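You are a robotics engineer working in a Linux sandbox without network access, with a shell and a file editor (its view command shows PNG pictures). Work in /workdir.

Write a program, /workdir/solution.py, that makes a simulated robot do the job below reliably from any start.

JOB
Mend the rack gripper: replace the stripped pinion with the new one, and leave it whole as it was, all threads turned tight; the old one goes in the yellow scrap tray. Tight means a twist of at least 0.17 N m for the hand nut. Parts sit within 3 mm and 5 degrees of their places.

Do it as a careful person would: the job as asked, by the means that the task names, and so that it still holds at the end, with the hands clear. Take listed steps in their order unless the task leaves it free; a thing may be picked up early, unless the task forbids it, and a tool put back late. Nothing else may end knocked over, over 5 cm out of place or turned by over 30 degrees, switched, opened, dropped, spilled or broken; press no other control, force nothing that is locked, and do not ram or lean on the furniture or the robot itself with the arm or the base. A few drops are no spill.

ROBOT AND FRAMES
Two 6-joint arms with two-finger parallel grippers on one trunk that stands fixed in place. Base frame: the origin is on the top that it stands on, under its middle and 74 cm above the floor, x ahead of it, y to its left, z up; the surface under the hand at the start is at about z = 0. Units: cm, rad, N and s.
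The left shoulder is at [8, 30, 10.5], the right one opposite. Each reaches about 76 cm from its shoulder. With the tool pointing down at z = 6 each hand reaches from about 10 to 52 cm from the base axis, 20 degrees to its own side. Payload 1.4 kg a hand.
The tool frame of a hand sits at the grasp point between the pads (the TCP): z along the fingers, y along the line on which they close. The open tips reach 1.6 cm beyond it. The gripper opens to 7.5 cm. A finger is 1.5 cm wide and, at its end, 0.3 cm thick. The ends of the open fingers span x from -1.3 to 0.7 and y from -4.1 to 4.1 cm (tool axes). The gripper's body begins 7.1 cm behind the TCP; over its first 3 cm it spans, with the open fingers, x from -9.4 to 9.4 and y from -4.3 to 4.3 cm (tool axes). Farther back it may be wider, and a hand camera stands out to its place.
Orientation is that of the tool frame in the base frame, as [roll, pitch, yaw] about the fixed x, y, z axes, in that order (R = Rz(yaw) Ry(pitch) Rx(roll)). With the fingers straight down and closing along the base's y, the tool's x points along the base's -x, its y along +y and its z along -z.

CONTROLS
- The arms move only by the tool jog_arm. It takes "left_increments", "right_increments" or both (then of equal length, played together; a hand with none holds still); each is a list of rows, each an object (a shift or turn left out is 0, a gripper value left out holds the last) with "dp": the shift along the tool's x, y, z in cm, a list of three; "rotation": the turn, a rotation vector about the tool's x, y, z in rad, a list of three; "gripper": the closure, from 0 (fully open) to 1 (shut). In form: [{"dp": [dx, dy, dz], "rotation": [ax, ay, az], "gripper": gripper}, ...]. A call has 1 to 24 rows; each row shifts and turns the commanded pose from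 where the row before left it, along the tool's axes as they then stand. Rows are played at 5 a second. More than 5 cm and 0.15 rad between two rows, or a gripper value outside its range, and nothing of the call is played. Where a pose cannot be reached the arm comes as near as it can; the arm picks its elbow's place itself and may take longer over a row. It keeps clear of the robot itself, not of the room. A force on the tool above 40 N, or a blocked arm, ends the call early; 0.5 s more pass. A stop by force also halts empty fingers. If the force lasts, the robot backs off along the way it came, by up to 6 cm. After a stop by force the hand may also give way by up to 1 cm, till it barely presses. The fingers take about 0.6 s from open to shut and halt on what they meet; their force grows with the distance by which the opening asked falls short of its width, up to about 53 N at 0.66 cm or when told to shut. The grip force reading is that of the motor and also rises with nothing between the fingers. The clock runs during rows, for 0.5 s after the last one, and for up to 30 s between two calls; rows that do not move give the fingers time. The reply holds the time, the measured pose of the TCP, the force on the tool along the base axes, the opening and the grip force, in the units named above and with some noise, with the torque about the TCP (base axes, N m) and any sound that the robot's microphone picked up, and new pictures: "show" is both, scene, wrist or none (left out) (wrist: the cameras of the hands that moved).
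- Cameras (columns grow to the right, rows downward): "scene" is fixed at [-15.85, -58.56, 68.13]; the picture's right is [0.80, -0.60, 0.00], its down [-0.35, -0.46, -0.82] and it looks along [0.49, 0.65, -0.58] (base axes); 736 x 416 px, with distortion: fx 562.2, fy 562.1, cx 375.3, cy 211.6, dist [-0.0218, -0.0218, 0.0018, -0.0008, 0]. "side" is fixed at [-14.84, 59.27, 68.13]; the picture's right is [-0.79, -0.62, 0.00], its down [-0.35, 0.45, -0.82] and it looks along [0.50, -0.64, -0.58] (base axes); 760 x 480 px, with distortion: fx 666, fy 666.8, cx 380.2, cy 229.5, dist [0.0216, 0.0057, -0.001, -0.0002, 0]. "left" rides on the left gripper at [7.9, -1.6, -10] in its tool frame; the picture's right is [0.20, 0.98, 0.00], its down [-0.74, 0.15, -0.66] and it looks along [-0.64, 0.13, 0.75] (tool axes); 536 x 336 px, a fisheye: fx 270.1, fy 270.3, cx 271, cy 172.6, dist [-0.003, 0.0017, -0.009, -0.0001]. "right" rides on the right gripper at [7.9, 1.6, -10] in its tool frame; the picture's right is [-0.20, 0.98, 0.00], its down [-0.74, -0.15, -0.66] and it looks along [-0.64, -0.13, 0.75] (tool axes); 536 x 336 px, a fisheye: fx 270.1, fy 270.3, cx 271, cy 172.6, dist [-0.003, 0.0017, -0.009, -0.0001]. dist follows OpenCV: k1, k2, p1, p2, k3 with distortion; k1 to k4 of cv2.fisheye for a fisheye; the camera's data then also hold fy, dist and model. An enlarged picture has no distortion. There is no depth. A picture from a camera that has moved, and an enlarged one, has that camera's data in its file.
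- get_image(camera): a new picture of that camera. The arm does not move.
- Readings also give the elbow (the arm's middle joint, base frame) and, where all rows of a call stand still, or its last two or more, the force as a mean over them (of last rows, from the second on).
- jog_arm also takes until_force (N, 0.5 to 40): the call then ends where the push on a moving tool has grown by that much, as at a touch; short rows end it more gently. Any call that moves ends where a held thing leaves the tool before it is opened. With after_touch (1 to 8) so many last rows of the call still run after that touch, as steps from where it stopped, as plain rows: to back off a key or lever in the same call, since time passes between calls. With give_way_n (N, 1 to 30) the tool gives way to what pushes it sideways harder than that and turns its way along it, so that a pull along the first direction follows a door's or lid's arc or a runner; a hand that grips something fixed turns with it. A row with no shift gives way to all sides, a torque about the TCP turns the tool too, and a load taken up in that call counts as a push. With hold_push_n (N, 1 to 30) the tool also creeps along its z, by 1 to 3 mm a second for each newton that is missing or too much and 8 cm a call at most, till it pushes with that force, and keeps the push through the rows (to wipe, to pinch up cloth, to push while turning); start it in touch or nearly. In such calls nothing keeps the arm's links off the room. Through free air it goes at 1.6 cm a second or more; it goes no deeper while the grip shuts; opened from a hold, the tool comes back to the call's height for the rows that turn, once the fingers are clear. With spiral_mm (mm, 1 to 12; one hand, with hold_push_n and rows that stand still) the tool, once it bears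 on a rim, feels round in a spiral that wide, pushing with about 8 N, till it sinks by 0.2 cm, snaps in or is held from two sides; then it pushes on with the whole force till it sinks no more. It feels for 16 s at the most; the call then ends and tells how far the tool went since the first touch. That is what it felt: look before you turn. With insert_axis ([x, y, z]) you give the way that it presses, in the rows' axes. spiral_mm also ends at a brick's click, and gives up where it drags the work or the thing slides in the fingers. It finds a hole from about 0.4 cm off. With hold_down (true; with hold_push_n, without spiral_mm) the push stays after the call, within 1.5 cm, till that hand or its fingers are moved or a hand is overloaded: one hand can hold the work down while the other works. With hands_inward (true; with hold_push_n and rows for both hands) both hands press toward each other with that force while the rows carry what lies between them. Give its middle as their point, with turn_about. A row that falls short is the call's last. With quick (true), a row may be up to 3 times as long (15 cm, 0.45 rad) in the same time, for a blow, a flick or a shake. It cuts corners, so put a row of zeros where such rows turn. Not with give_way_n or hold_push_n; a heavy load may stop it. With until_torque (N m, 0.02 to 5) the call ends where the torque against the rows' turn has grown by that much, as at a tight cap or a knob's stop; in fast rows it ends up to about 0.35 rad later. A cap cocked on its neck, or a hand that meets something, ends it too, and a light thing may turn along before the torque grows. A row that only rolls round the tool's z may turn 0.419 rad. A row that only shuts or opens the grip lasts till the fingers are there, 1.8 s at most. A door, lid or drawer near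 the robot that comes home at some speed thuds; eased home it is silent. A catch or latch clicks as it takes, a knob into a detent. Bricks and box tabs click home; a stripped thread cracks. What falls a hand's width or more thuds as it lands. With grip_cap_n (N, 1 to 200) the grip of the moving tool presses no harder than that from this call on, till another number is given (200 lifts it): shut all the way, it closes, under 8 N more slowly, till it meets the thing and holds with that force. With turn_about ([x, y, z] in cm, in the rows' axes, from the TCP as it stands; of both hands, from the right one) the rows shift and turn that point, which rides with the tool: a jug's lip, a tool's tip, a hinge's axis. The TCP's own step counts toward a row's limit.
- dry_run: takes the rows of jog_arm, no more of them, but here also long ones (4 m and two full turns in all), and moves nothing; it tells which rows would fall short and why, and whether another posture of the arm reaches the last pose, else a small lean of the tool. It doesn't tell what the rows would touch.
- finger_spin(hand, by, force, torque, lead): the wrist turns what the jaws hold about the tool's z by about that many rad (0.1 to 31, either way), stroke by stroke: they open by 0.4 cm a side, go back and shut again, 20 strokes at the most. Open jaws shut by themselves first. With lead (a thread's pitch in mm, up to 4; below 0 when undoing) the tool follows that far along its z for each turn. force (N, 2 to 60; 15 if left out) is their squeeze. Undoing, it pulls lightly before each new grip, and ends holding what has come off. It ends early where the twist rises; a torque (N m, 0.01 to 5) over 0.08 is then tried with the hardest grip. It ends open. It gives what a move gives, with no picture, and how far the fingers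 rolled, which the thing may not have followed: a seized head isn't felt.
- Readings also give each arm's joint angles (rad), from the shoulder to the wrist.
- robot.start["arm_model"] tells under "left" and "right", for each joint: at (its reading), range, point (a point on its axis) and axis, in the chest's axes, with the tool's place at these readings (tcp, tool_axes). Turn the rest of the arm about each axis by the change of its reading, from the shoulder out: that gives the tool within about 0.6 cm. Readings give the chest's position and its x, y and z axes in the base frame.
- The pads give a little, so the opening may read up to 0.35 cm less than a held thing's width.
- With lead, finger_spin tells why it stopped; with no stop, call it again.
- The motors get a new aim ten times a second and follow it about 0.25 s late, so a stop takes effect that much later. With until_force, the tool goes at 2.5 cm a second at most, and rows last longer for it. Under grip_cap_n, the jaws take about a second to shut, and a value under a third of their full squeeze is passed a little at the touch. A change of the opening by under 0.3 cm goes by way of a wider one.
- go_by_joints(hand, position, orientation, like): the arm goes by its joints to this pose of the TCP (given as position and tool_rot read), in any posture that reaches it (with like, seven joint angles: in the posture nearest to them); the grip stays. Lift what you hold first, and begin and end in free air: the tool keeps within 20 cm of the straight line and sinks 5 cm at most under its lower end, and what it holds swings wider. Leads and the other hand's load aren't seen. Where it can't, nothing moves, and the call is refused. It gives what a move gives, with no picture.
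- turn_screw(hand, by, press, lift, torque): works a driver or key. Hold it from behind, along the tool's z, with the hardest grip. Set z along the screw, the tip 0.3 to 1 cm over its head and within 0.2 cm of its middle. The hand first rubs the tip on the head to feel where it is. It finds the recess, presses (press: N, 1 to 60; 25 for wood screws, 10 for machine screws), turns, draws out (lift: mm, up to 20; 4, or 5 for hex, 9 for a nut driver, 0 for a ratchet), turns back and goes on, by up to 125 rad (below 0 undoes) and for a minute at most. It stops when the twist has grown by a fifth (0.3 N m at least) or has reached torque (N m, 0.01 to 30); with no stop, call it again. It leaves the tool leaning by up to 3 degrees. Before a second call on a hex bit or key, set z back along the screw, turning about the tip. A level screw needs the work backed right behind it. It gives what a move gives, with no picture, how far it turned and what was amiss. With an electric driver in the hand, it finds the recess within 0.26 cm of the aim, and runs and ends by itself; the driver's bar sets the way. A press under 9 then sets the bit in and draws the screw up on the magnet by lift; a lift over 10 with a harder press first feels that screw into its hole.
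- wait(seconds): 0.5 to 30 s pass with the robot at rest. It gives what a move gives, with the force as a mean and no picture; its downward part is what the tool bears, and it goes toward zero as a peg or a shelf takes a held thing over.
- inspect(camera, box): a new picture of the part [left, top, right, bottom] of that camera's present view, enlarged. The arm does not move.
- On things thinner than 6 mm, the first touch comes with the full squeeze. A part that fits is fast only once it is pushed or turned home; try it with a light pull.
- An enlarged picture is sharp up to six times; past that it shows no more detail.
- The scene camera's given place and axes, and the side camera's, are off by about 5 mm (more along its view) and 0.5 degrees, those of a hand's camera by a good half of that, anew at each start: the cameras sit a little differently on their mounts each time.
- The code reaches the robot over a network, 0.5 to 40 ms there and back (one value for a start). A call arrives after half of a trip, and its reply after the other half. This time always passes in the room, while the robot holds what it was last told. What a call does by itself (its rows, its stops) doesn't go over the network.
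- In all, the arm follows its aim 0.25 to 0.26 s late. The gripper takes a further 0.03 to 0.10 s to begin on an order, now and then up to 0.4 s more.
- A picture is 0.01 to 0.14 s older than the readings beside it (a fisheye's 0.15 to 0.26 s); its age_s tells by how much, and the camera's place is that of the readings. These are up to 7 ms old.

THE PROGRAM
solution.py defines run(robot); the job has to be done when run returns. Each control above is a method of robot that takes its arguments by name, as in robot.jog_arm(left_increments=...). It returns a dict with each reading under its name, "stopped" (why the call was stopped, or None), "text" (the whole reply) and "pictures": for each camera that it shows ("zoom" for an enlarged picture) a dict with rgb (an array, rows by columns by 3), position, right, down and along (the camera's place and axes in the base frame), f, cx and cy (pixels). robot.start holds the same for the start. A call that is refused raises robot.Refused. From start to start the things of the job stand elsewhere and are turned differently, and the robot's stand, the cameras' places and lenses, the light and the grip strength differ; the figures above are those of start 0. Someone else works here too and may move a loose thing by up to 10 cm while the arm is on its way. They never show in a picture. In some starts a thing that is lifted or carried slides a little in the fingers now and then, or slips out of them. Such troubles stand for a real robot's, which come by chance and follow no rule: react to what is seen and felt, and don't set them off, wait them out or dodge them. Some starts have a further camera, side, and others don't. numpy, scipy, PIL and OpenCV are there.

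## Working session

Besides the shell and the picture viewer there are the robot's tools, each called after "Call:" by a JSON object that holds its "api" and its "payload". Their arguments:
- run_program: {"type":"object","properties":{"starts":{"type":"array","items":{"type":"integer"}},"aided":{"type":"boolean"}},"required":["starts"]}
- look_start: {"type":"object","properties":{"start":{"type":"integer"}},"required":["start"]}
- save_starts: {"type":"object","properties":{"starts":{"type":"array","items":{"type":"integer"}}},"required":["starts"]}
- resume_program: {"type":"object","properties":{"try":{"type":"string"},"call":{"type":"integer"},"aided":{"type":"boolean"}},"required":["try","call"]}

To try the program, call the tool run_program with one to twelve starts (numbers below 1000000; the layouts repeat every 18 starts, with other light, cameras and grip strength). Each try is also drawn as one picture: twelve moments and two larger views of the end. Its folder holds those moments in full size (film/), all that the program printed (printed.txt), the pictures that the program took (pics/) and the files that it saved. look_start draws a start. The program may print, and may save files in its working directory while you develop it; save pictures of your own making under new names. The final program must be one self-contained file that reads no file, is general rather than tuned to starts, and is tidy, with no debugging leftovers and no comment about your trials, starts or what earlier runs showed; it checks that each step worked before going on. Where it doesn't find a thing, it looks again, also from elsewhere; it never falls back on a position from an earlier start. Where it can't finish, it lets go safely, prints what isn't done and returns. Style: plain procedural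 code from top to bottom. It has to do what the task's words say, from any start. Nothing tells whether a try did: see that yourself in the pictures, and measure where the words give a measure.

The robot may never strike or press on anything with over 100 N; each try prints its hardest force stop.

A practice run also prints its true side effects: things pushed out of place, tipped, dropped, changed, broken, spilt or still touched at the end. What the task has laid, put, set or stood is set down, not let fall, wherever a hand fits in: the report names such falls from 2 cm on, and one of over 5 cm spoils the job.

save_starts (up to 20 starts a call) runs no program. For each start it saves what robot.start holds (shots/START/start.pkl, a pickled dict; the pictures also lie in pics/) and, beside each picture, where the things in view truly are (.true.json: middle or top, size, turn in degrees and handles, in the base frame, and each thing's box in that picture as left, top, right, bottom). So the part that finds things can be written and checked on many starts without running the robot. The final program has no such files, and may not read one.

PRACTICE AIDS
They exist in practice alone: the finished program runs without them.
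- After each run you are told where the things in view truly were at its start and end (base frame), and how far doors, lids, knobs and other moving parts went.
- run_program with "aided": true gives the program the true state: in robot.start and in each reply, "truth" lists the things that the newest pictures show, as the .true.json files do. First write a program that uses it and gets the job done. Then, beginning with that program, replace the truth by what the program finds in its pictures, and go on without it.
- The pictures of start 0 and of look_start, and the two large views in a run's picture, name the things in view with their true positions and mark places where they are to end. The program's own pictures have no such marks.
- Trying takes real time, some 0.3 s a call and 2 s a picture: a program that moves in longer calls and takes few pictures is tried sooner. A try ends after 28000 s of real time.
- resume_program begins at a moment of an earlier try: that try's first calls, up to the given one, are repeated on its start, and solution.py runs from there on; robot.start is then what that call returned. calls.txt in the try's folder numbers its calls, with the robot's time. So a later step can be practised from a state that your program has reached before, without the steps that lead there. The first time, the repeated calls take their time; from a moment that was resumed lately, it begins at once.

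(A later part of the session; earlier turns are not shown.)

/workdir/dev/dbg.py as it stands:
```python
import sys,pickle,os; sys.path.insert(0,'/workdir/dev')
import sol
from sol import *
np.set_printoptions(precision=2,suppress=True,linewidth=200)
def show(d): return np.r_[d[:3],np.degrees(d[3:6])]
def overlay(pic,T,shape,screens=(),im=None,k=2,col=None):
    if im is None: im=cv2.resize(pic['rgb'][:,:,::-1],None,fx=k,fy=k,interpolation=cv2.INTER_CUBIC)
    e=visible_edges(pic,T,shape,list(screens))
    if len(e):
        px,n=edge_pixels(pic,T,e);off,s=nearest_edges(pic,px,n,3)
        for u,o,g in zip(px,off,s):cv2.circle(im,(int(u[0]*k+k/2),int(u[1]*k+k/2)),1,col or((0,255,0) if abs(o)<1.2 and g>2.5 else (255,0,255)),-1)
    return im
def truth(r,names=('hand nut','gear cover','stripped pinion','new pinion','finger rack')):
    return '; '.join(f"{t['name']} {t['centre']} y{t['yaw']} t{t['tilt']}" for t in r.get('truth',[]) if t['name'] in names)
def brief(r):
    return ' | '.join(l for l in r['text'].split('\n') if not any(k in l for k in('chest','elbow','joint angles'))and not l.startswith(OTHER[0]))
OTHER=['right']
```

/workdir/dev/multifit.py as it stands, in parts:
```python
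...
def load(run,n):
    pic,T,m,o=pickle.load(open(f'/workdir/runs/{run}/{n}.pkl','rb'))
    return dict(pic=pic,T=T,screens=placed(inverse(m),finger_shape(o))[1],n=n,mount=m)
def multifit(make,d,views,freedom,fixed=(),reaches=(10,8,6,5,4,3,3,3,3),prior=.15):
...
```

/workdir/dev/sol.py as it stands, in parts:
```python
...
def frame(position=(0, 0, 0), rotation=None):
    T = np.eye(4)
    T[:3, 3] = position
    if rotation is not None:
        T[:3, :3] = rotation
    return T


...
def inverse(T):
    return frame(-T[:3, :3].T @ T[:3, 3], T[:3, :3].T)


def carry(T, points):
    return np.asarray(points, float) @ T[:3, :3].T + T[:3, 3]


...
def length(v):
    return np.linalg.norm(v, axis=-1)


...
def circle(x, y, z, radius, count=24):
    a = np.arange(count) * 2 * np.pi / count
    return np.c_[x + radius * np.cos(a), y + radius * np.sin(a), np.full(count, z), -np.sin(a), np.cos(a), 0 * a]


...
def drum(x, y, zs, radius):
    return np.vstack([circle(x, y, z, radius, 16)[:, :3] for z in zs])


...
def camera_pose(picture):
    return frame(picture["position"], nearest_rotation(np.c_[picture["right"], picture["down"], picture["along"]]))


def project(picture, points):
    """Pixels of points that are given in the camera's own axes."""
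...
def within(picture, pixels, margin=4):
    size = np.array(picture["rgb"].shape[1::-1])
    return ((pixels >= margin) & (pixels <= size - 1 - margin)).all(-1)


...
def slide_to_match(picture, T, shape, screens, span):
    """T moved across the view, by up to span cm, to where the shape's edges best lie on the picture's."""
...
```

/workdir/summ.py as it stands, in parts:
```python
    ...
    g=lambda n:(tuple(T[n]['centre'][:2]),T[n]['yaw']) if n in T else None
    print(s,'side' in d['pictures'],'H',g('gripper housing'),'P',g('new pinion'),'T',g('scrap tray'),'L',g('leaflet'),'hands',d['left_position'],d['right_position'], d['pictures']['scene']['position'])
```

View /workdir/v/a.png

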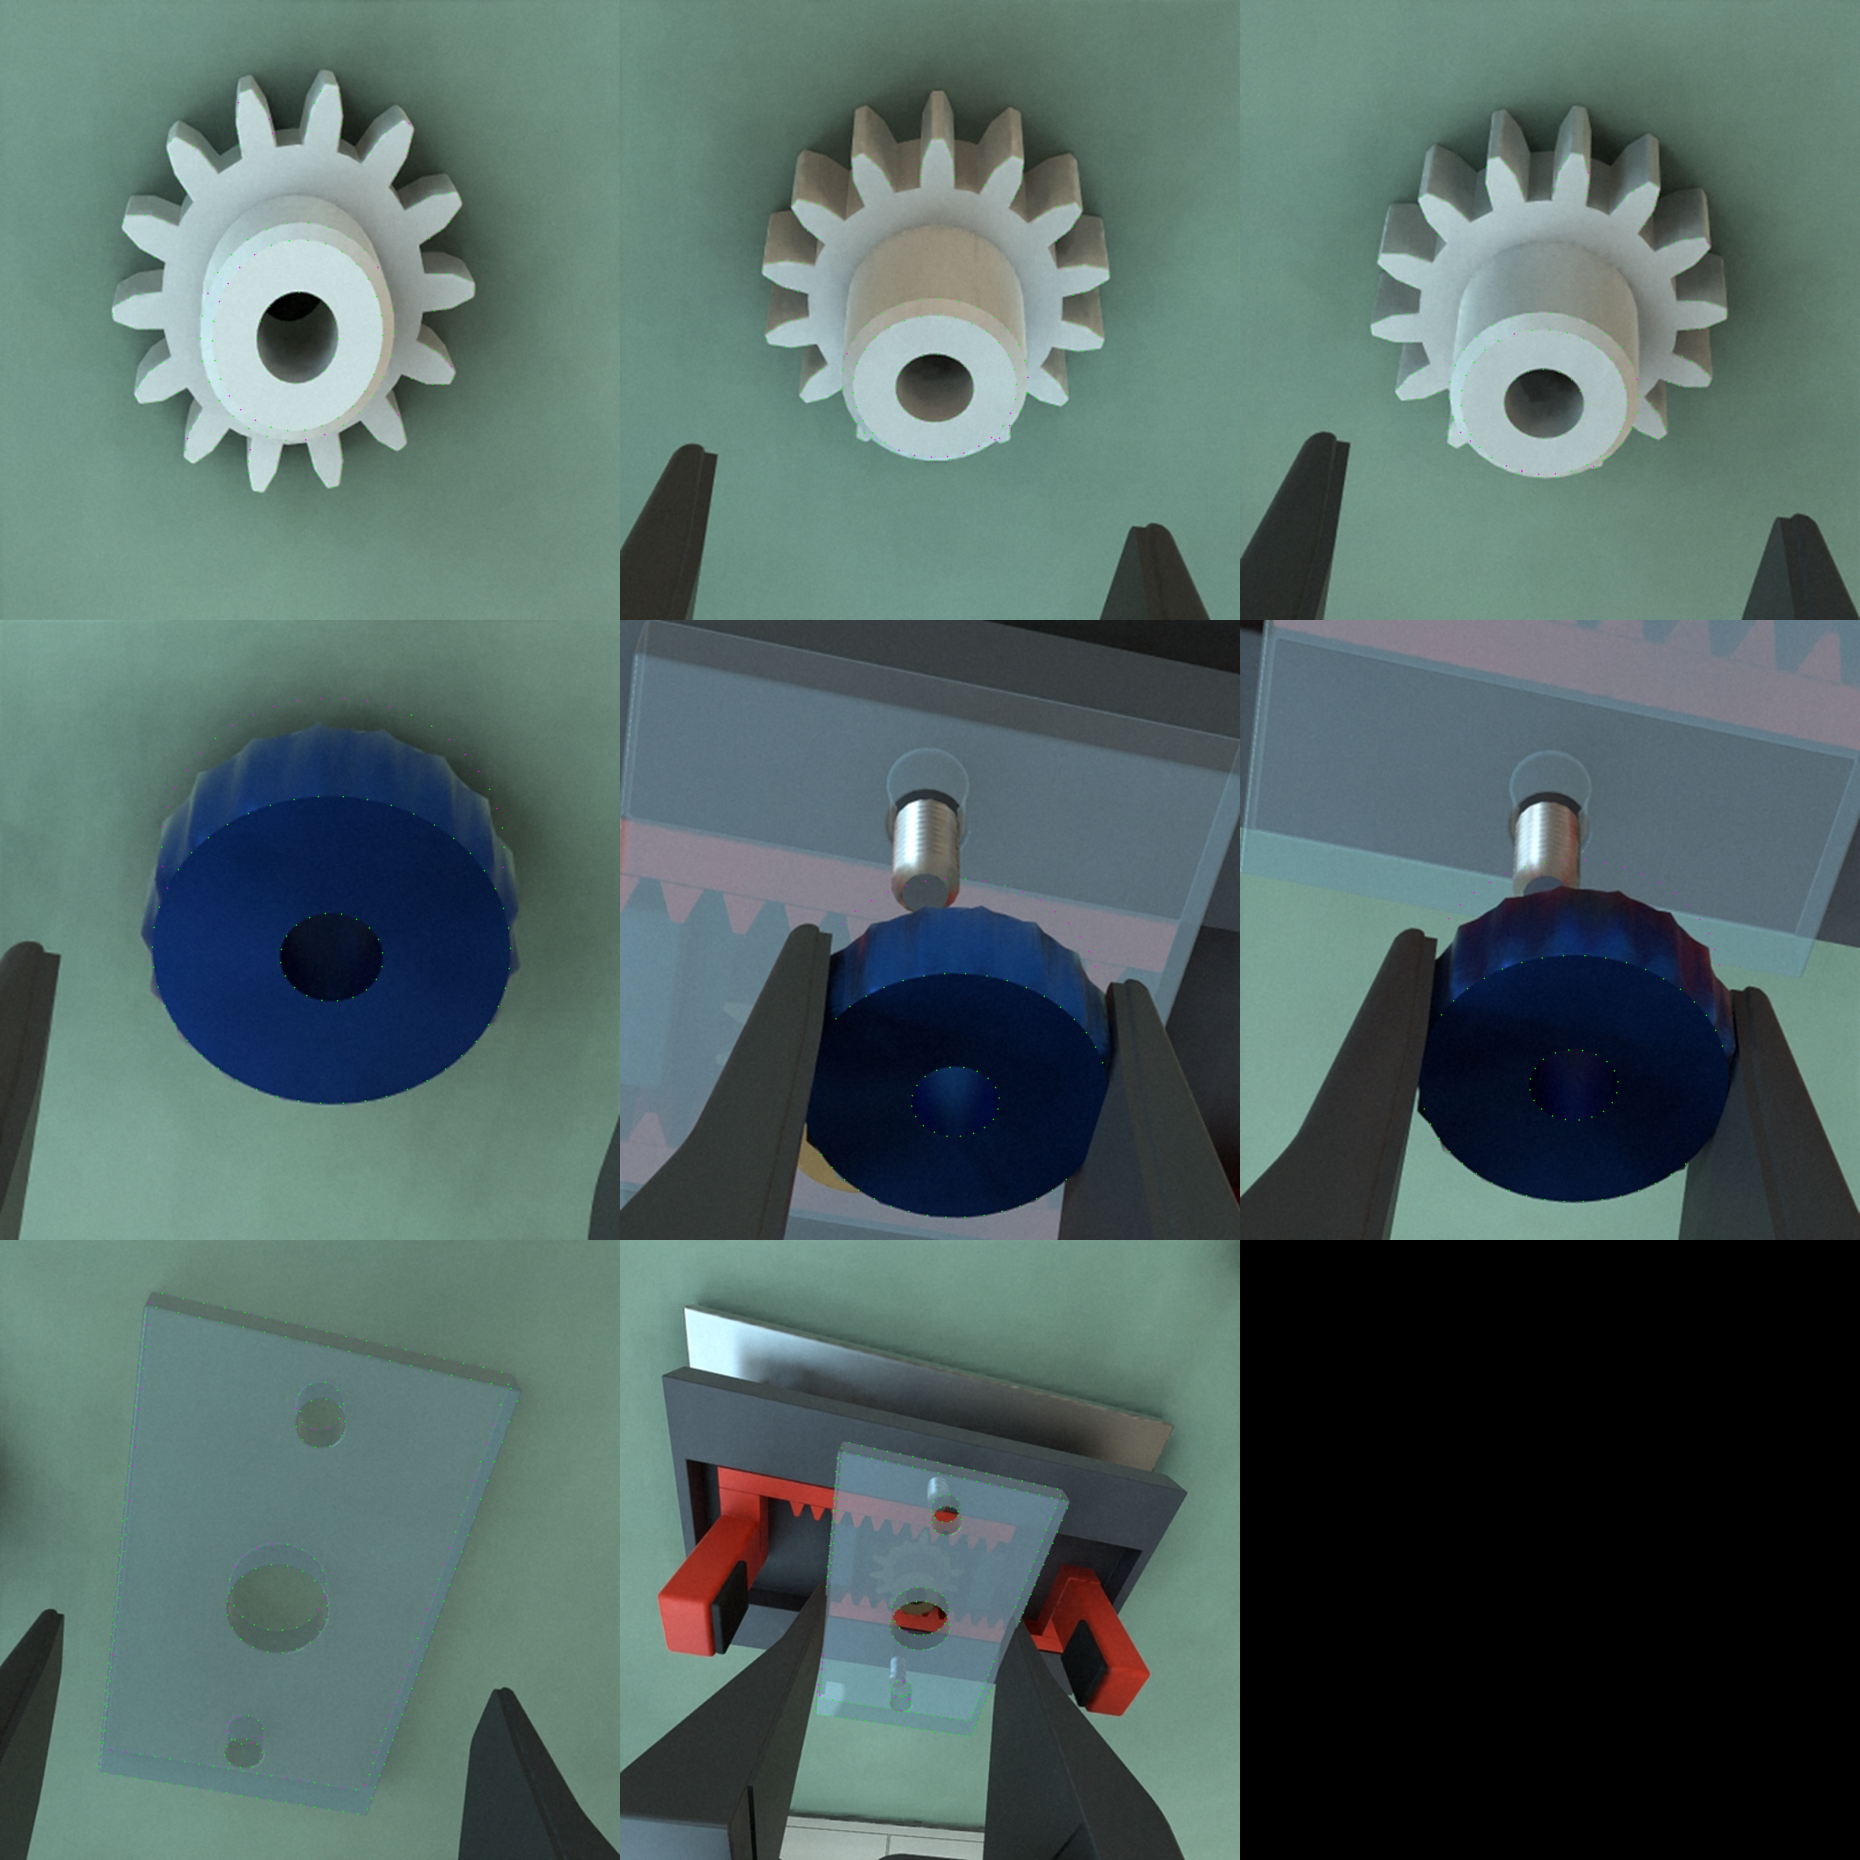

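```bash
cd /workdir/dev && python3 - <<'E'
from multifit import *
import json
def make(d):
    return np.vstack([circle(0,0,1.3,d['r'],48),circle(0,0,1.3,d['bore'],20),circle(0,0,d['z0'],d['r0'],48)]),[drum(0,0,(d['z0'],1.3),1.19)]
d=dict(r=1.17,bore=.335,z0=.38,r0=1.2)
V=[load('009_start13',n) for n in 'nutpark-1 nutpark1 nutclose-1 nutclose1'.split()]
for v in V:
    if 'close' in v['n']: v['T']=inverse(v['mount'])@frame([0,0,1.85],np.diag([-1.,1,-1]))
    v['T']=slide_to_match(v['pic'],v['T'],make(d),v['screens'],.6)
d=multifit(make,d,V,[.5,.5,.1,.02,.02,.01],fixed=['r0'],reaches=(14,10,8,6,5,4,4,3,3,3,3))
ims=[]
for s in range(18):
    st=pickle.load(open(f'../shots/{s}/start.pkl','rb'))
    ims.append(np.hstack([cv2.resize(st['pictures'][c]['rgb'][:,:,::-1],(int(330),200),interpolation=cv2.INTER_AREA) for c in('scene','side')]))
cv2.imwrite('../v/a.png',np.vstack([np.hstack(ims[i:i+3]) for i in range(0,18,3)]))
print(st['arm_model']['left'])
E
```

```text
{'r': (np.float64(1.172), np.float64(0.003)), 'bore': (np.float64(0.336), np.float64(0.001)), 'z0': (np.float64(0.443), np.float64(0.009))}
[0.89 0.93 0.93 0.88]
nutpark-1 [ 0.08  0.01 -0.12  0.1  -0.17  0.  ]
nutpark1 [ 0.02  0.01 -0.02  0.16  0.12  0.  ]
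nutclose-1 [ 0.04  0.   -0.06 -0.32 -0.31  0.  ]
nutclose1 [-0.04 -0.01  0.04 -0.27  0.16  0.  ]
{'at': [0.00925, 0.4311, 0.0, 1.31964, 1.39347, 1.56504, 0.0089], 'range': [[-2.58309, 3.01942], [-1.53589, 2.05949], [0.0, 0.0], [0.03491, 3.05433], [-1.53589, 1.53589], [0.03491, 3.10669], [-2.05949, 2.05949]], 'point': [[6.0, 30.0, -4.09], [8.0, 29.98, 0.0], [8.0, 29.98, 0.0], [19.03, 29.88, 23.99], [44.21, 29.65, 25.51], [48.14, 29.61, 18.1], [44.18, 29.63, 14.58]], 'axis': [[0.0, 0.0, -1.0], [0.0092, 1.0, 0.0], [0.0, 0.0, 0.0], [0.0092, 1.0, 0.0], [0.0092, 1.0, 0.0], [1.0, -0.0092, -0.0025], [0.0026, 0.0058, 1.0]], 'slides': [False, False, False, False, False, False, False], 'tcp': [39.74, 29.55, 1.49], 'tool_axes': [[-1.0, 0.0003, 0.0026], [0.0003, 1.0, -0.0058], [-0.0026, -0.0058, -1.0]]}
```

View /workdir/v/a.png

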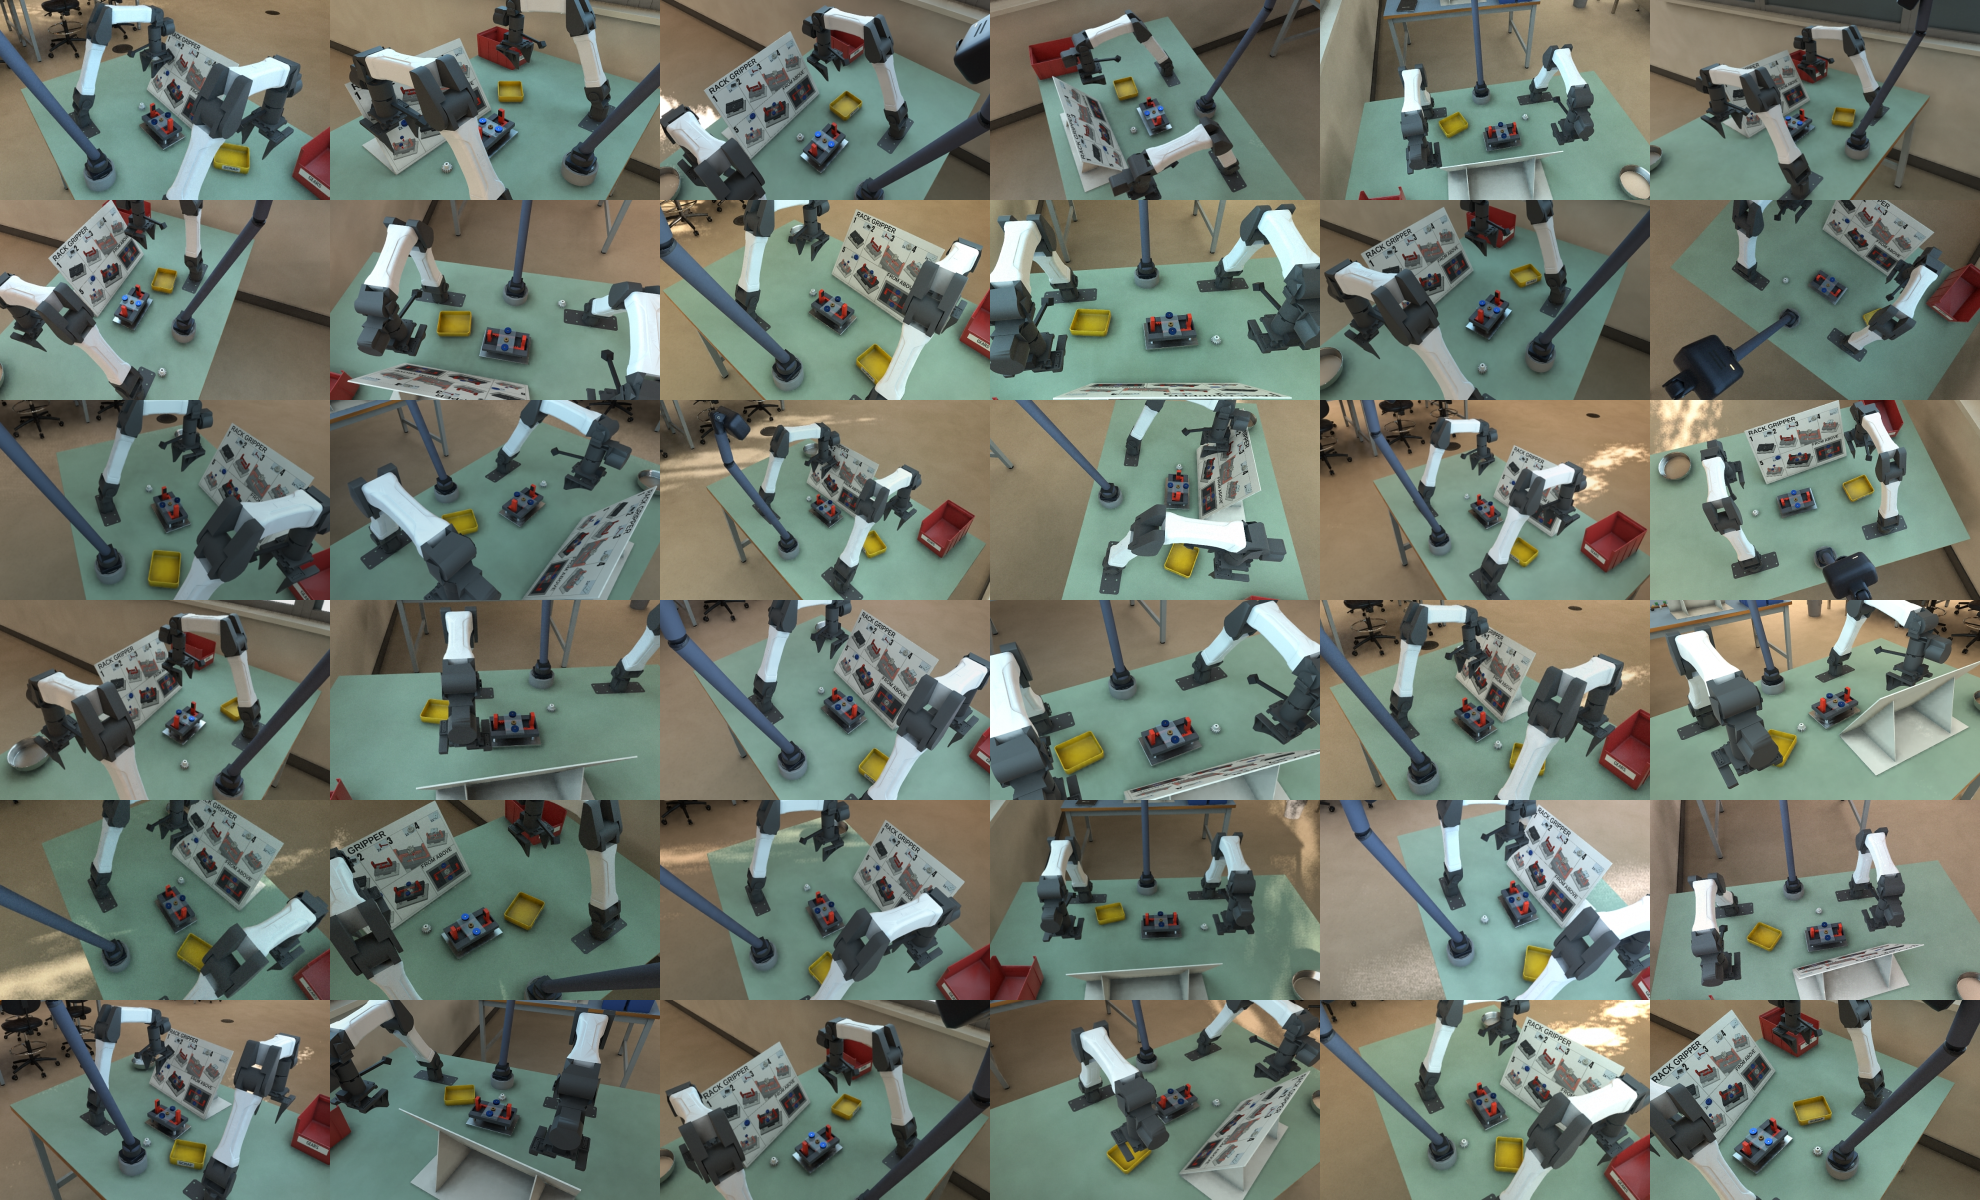

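```bash
cd /workdir/dev && python3 - <<'E'
from dbg import *
import json,collections
D=collections.defaultdict(list)
for s in range(18):
    st=pickle.load(open(f'../shots/{s}/start.pkl','rb'))
    for c in('scene','side','left','right'):
        p=st['pictures'][c];rgb=p['rgb'].astype(float)+4
        m=(rgb[...,1]>1.1*rgb[...,0])&(rgb[...,1]>.95*rgb[...,2])&(rgb[...,1]>45)
        g=np.median(rgb[m],0);D['table '+c[:1].replace('r','l')].append(np.r_[np.log(g[[0,2]]/g[1]),g[1]/100])
        n=np.log(rgb/g);uvw=np.dstack([n[...,0]-n[...,1],n[...,2]-n[...,1],n[...,1]])
        if c in('left','right'):continue
        X,Y=np.meshgrid(np.arange(5,40,1.),np.arange(-35,35,1.));P=np.c_[X.ravel(),Y.ravel(),0*X.ravel()]
        px=project(p,carry(inverse(camera_pose(p)),P));px=px[within(p,px)].astype(int);q=uvw[px[:,1],px[:,0]];q=q[length(q[:,:2])<.2]
        D['tablespread'].append(np.r_[np.percentile(length(q[:,:2]),[50,90]),np.percentile(q[:,2],98)])
        for t in json.load(open(f'../shots/{s}/pics/000_{c}.true.json'))['things']:
            if 'box' not in t:continue
            l,tp,r,b=t['box'];q=uvw[max(tp,0):b,max(l,0):r].reshape(-1,3)
            if len(q)<10:continue
            key={'hand nut':q[:,1]-q[:,0],'new pinion':q[:,2]+q[:,0],'scrap tray':-q[:,1],'finger rack':q[:,0],'stripped pinion':q[:,0]-2*q[:,1]}.get(t['name'])
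            if key is not None:D[t['name']].append(np.median(q[key>=np.percentile(key,75)],0))
for k,v in D.items():print(k,len(v),'\n',np.percentile(v,[0,10,50,90,100],axis=0).T)
print('hand zooms')
for run,n,pts in(('012_start13','oldpark',[(268,330),(268,240),(180,150),(30,30)]),('012_start13','new1',[(268,300),(268,200),(268,160),(30,30)]),('009_start13','nutpark1',[(268,200),(268,130),(30,30)]),('009_start13','nutclose1',[(268,330),(268,260)]),('012_start13','covpark',[(200,200),(250,420),(30,30),(500,100)]),('012_start13','emptyclose0',[(268,30),(268,200),(450,250)])):
    p=pickle.load(open(f'../runs/{run}/{n}.pkl','rb'))[0];rgb=cv2.blur(p['rgb'],(5,5))+4.
    nn=np.log(rgb/np.array([118,158,140.]));print(n,[np.r_[nn[v,u,[0,2]]-nn[v,u,1],nn[v,u,1]] for u,v in pts])
E
```

```text
table s 36 
 [[-0.28 -0.27 -0.24 -0.2  -0.17]
 [-0.15 -0.13 -0.1  -0.07 -0.04]
 [ 1.21  1.25  1.51  1.66  1.83]]
tablespread 36 
 [[0.01 0.02 0.02 0.03 0.04]
 [0.05 0.08 0.17 0.18 0.19]
 [0.06 0.07 0.14 0.38 0.58]]
finger rack 72 
 [[ 0.5   1.02  1.17  1.33  1.52]
 [-0.22 -0.18 -0.07 -0.    0.09]
 [-1.48 -1.37 -1.21 -1.07 -0.78]]
new pinion 35 
 [[0.1  0.11 0.12 0.15 0.17]
 [0.07 0.09 0.1  0.11 0.12]
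 [0.12 0.14 0.22 0.26 0.3 ]]
hand nut 72 
 [[-0.9  -0.71 -0.61 -0.51 -0.37]
 [ 0.67  0.76  0.8   0.87  0.91]
 [-1.66 -1.52 -1.22 -0.57 -0.19]]
stripped pinion 36 
 [[ 0.24  0.28  0.31  0.34  0.36]
 [-0.22 -0.19 -0.14 -0.07 -0.03]
 [-0.7  -0.63 -0.51 -0.43 -0.39]]
scrap tray 36 
 [[ 0.28  0.35  0.38  0.46  0.52]
 [-2.02 -1.72 -1.49 -1.21 -0.59]
 [-0.57 -0.5  -0.28 -0.14 -0.02]]
table l 36 
 [[-0.35 -0.3  -0.25 -0.19 -0.14]
 [-0.15 -0.13 -0.09 -0.05 -0.01]
 [ 1.14  1.25  1.38  1.56  1.72]]
hand zooms
oldpark [array([ 0.54, -0.22, -3.12]), array([ 0.45, -0.39, -0.72]), array([ 0.06,  0.01, -0.44]), array([0.04, 0.04, 0.09])]
new1 [array([0.18, 0.14, 0.24]), array([ 0.33,  0.  , -0.11]), array([0.23, 0.1 , 0.08]), array([ 0.02,  0.03, -0.09])]
nutpark1 [array([-0.75,  0.93, -1.54]), array([-0.42,  0.73, -1.06]), array([0.02, 0.04, 0.03])]
nutclose1 [array([-0.76,  1.06, -2.07]), array([ 0.17,  0.83, -1.77])]
covpark [array([ 0.04,  0.11, -0.2 ]), array([ 0.05,  0.11, -0.23]), array([ 0.04,  0.03, -0.05]), array([ 0.05,  0.01, -0.12])]
emptyclose0 [array([ 1.33, -0.09, -0.69]), array([ 0.2 ,  0.2 , -1.21]), array([ 0.14,  0.22, -0.64])]
```

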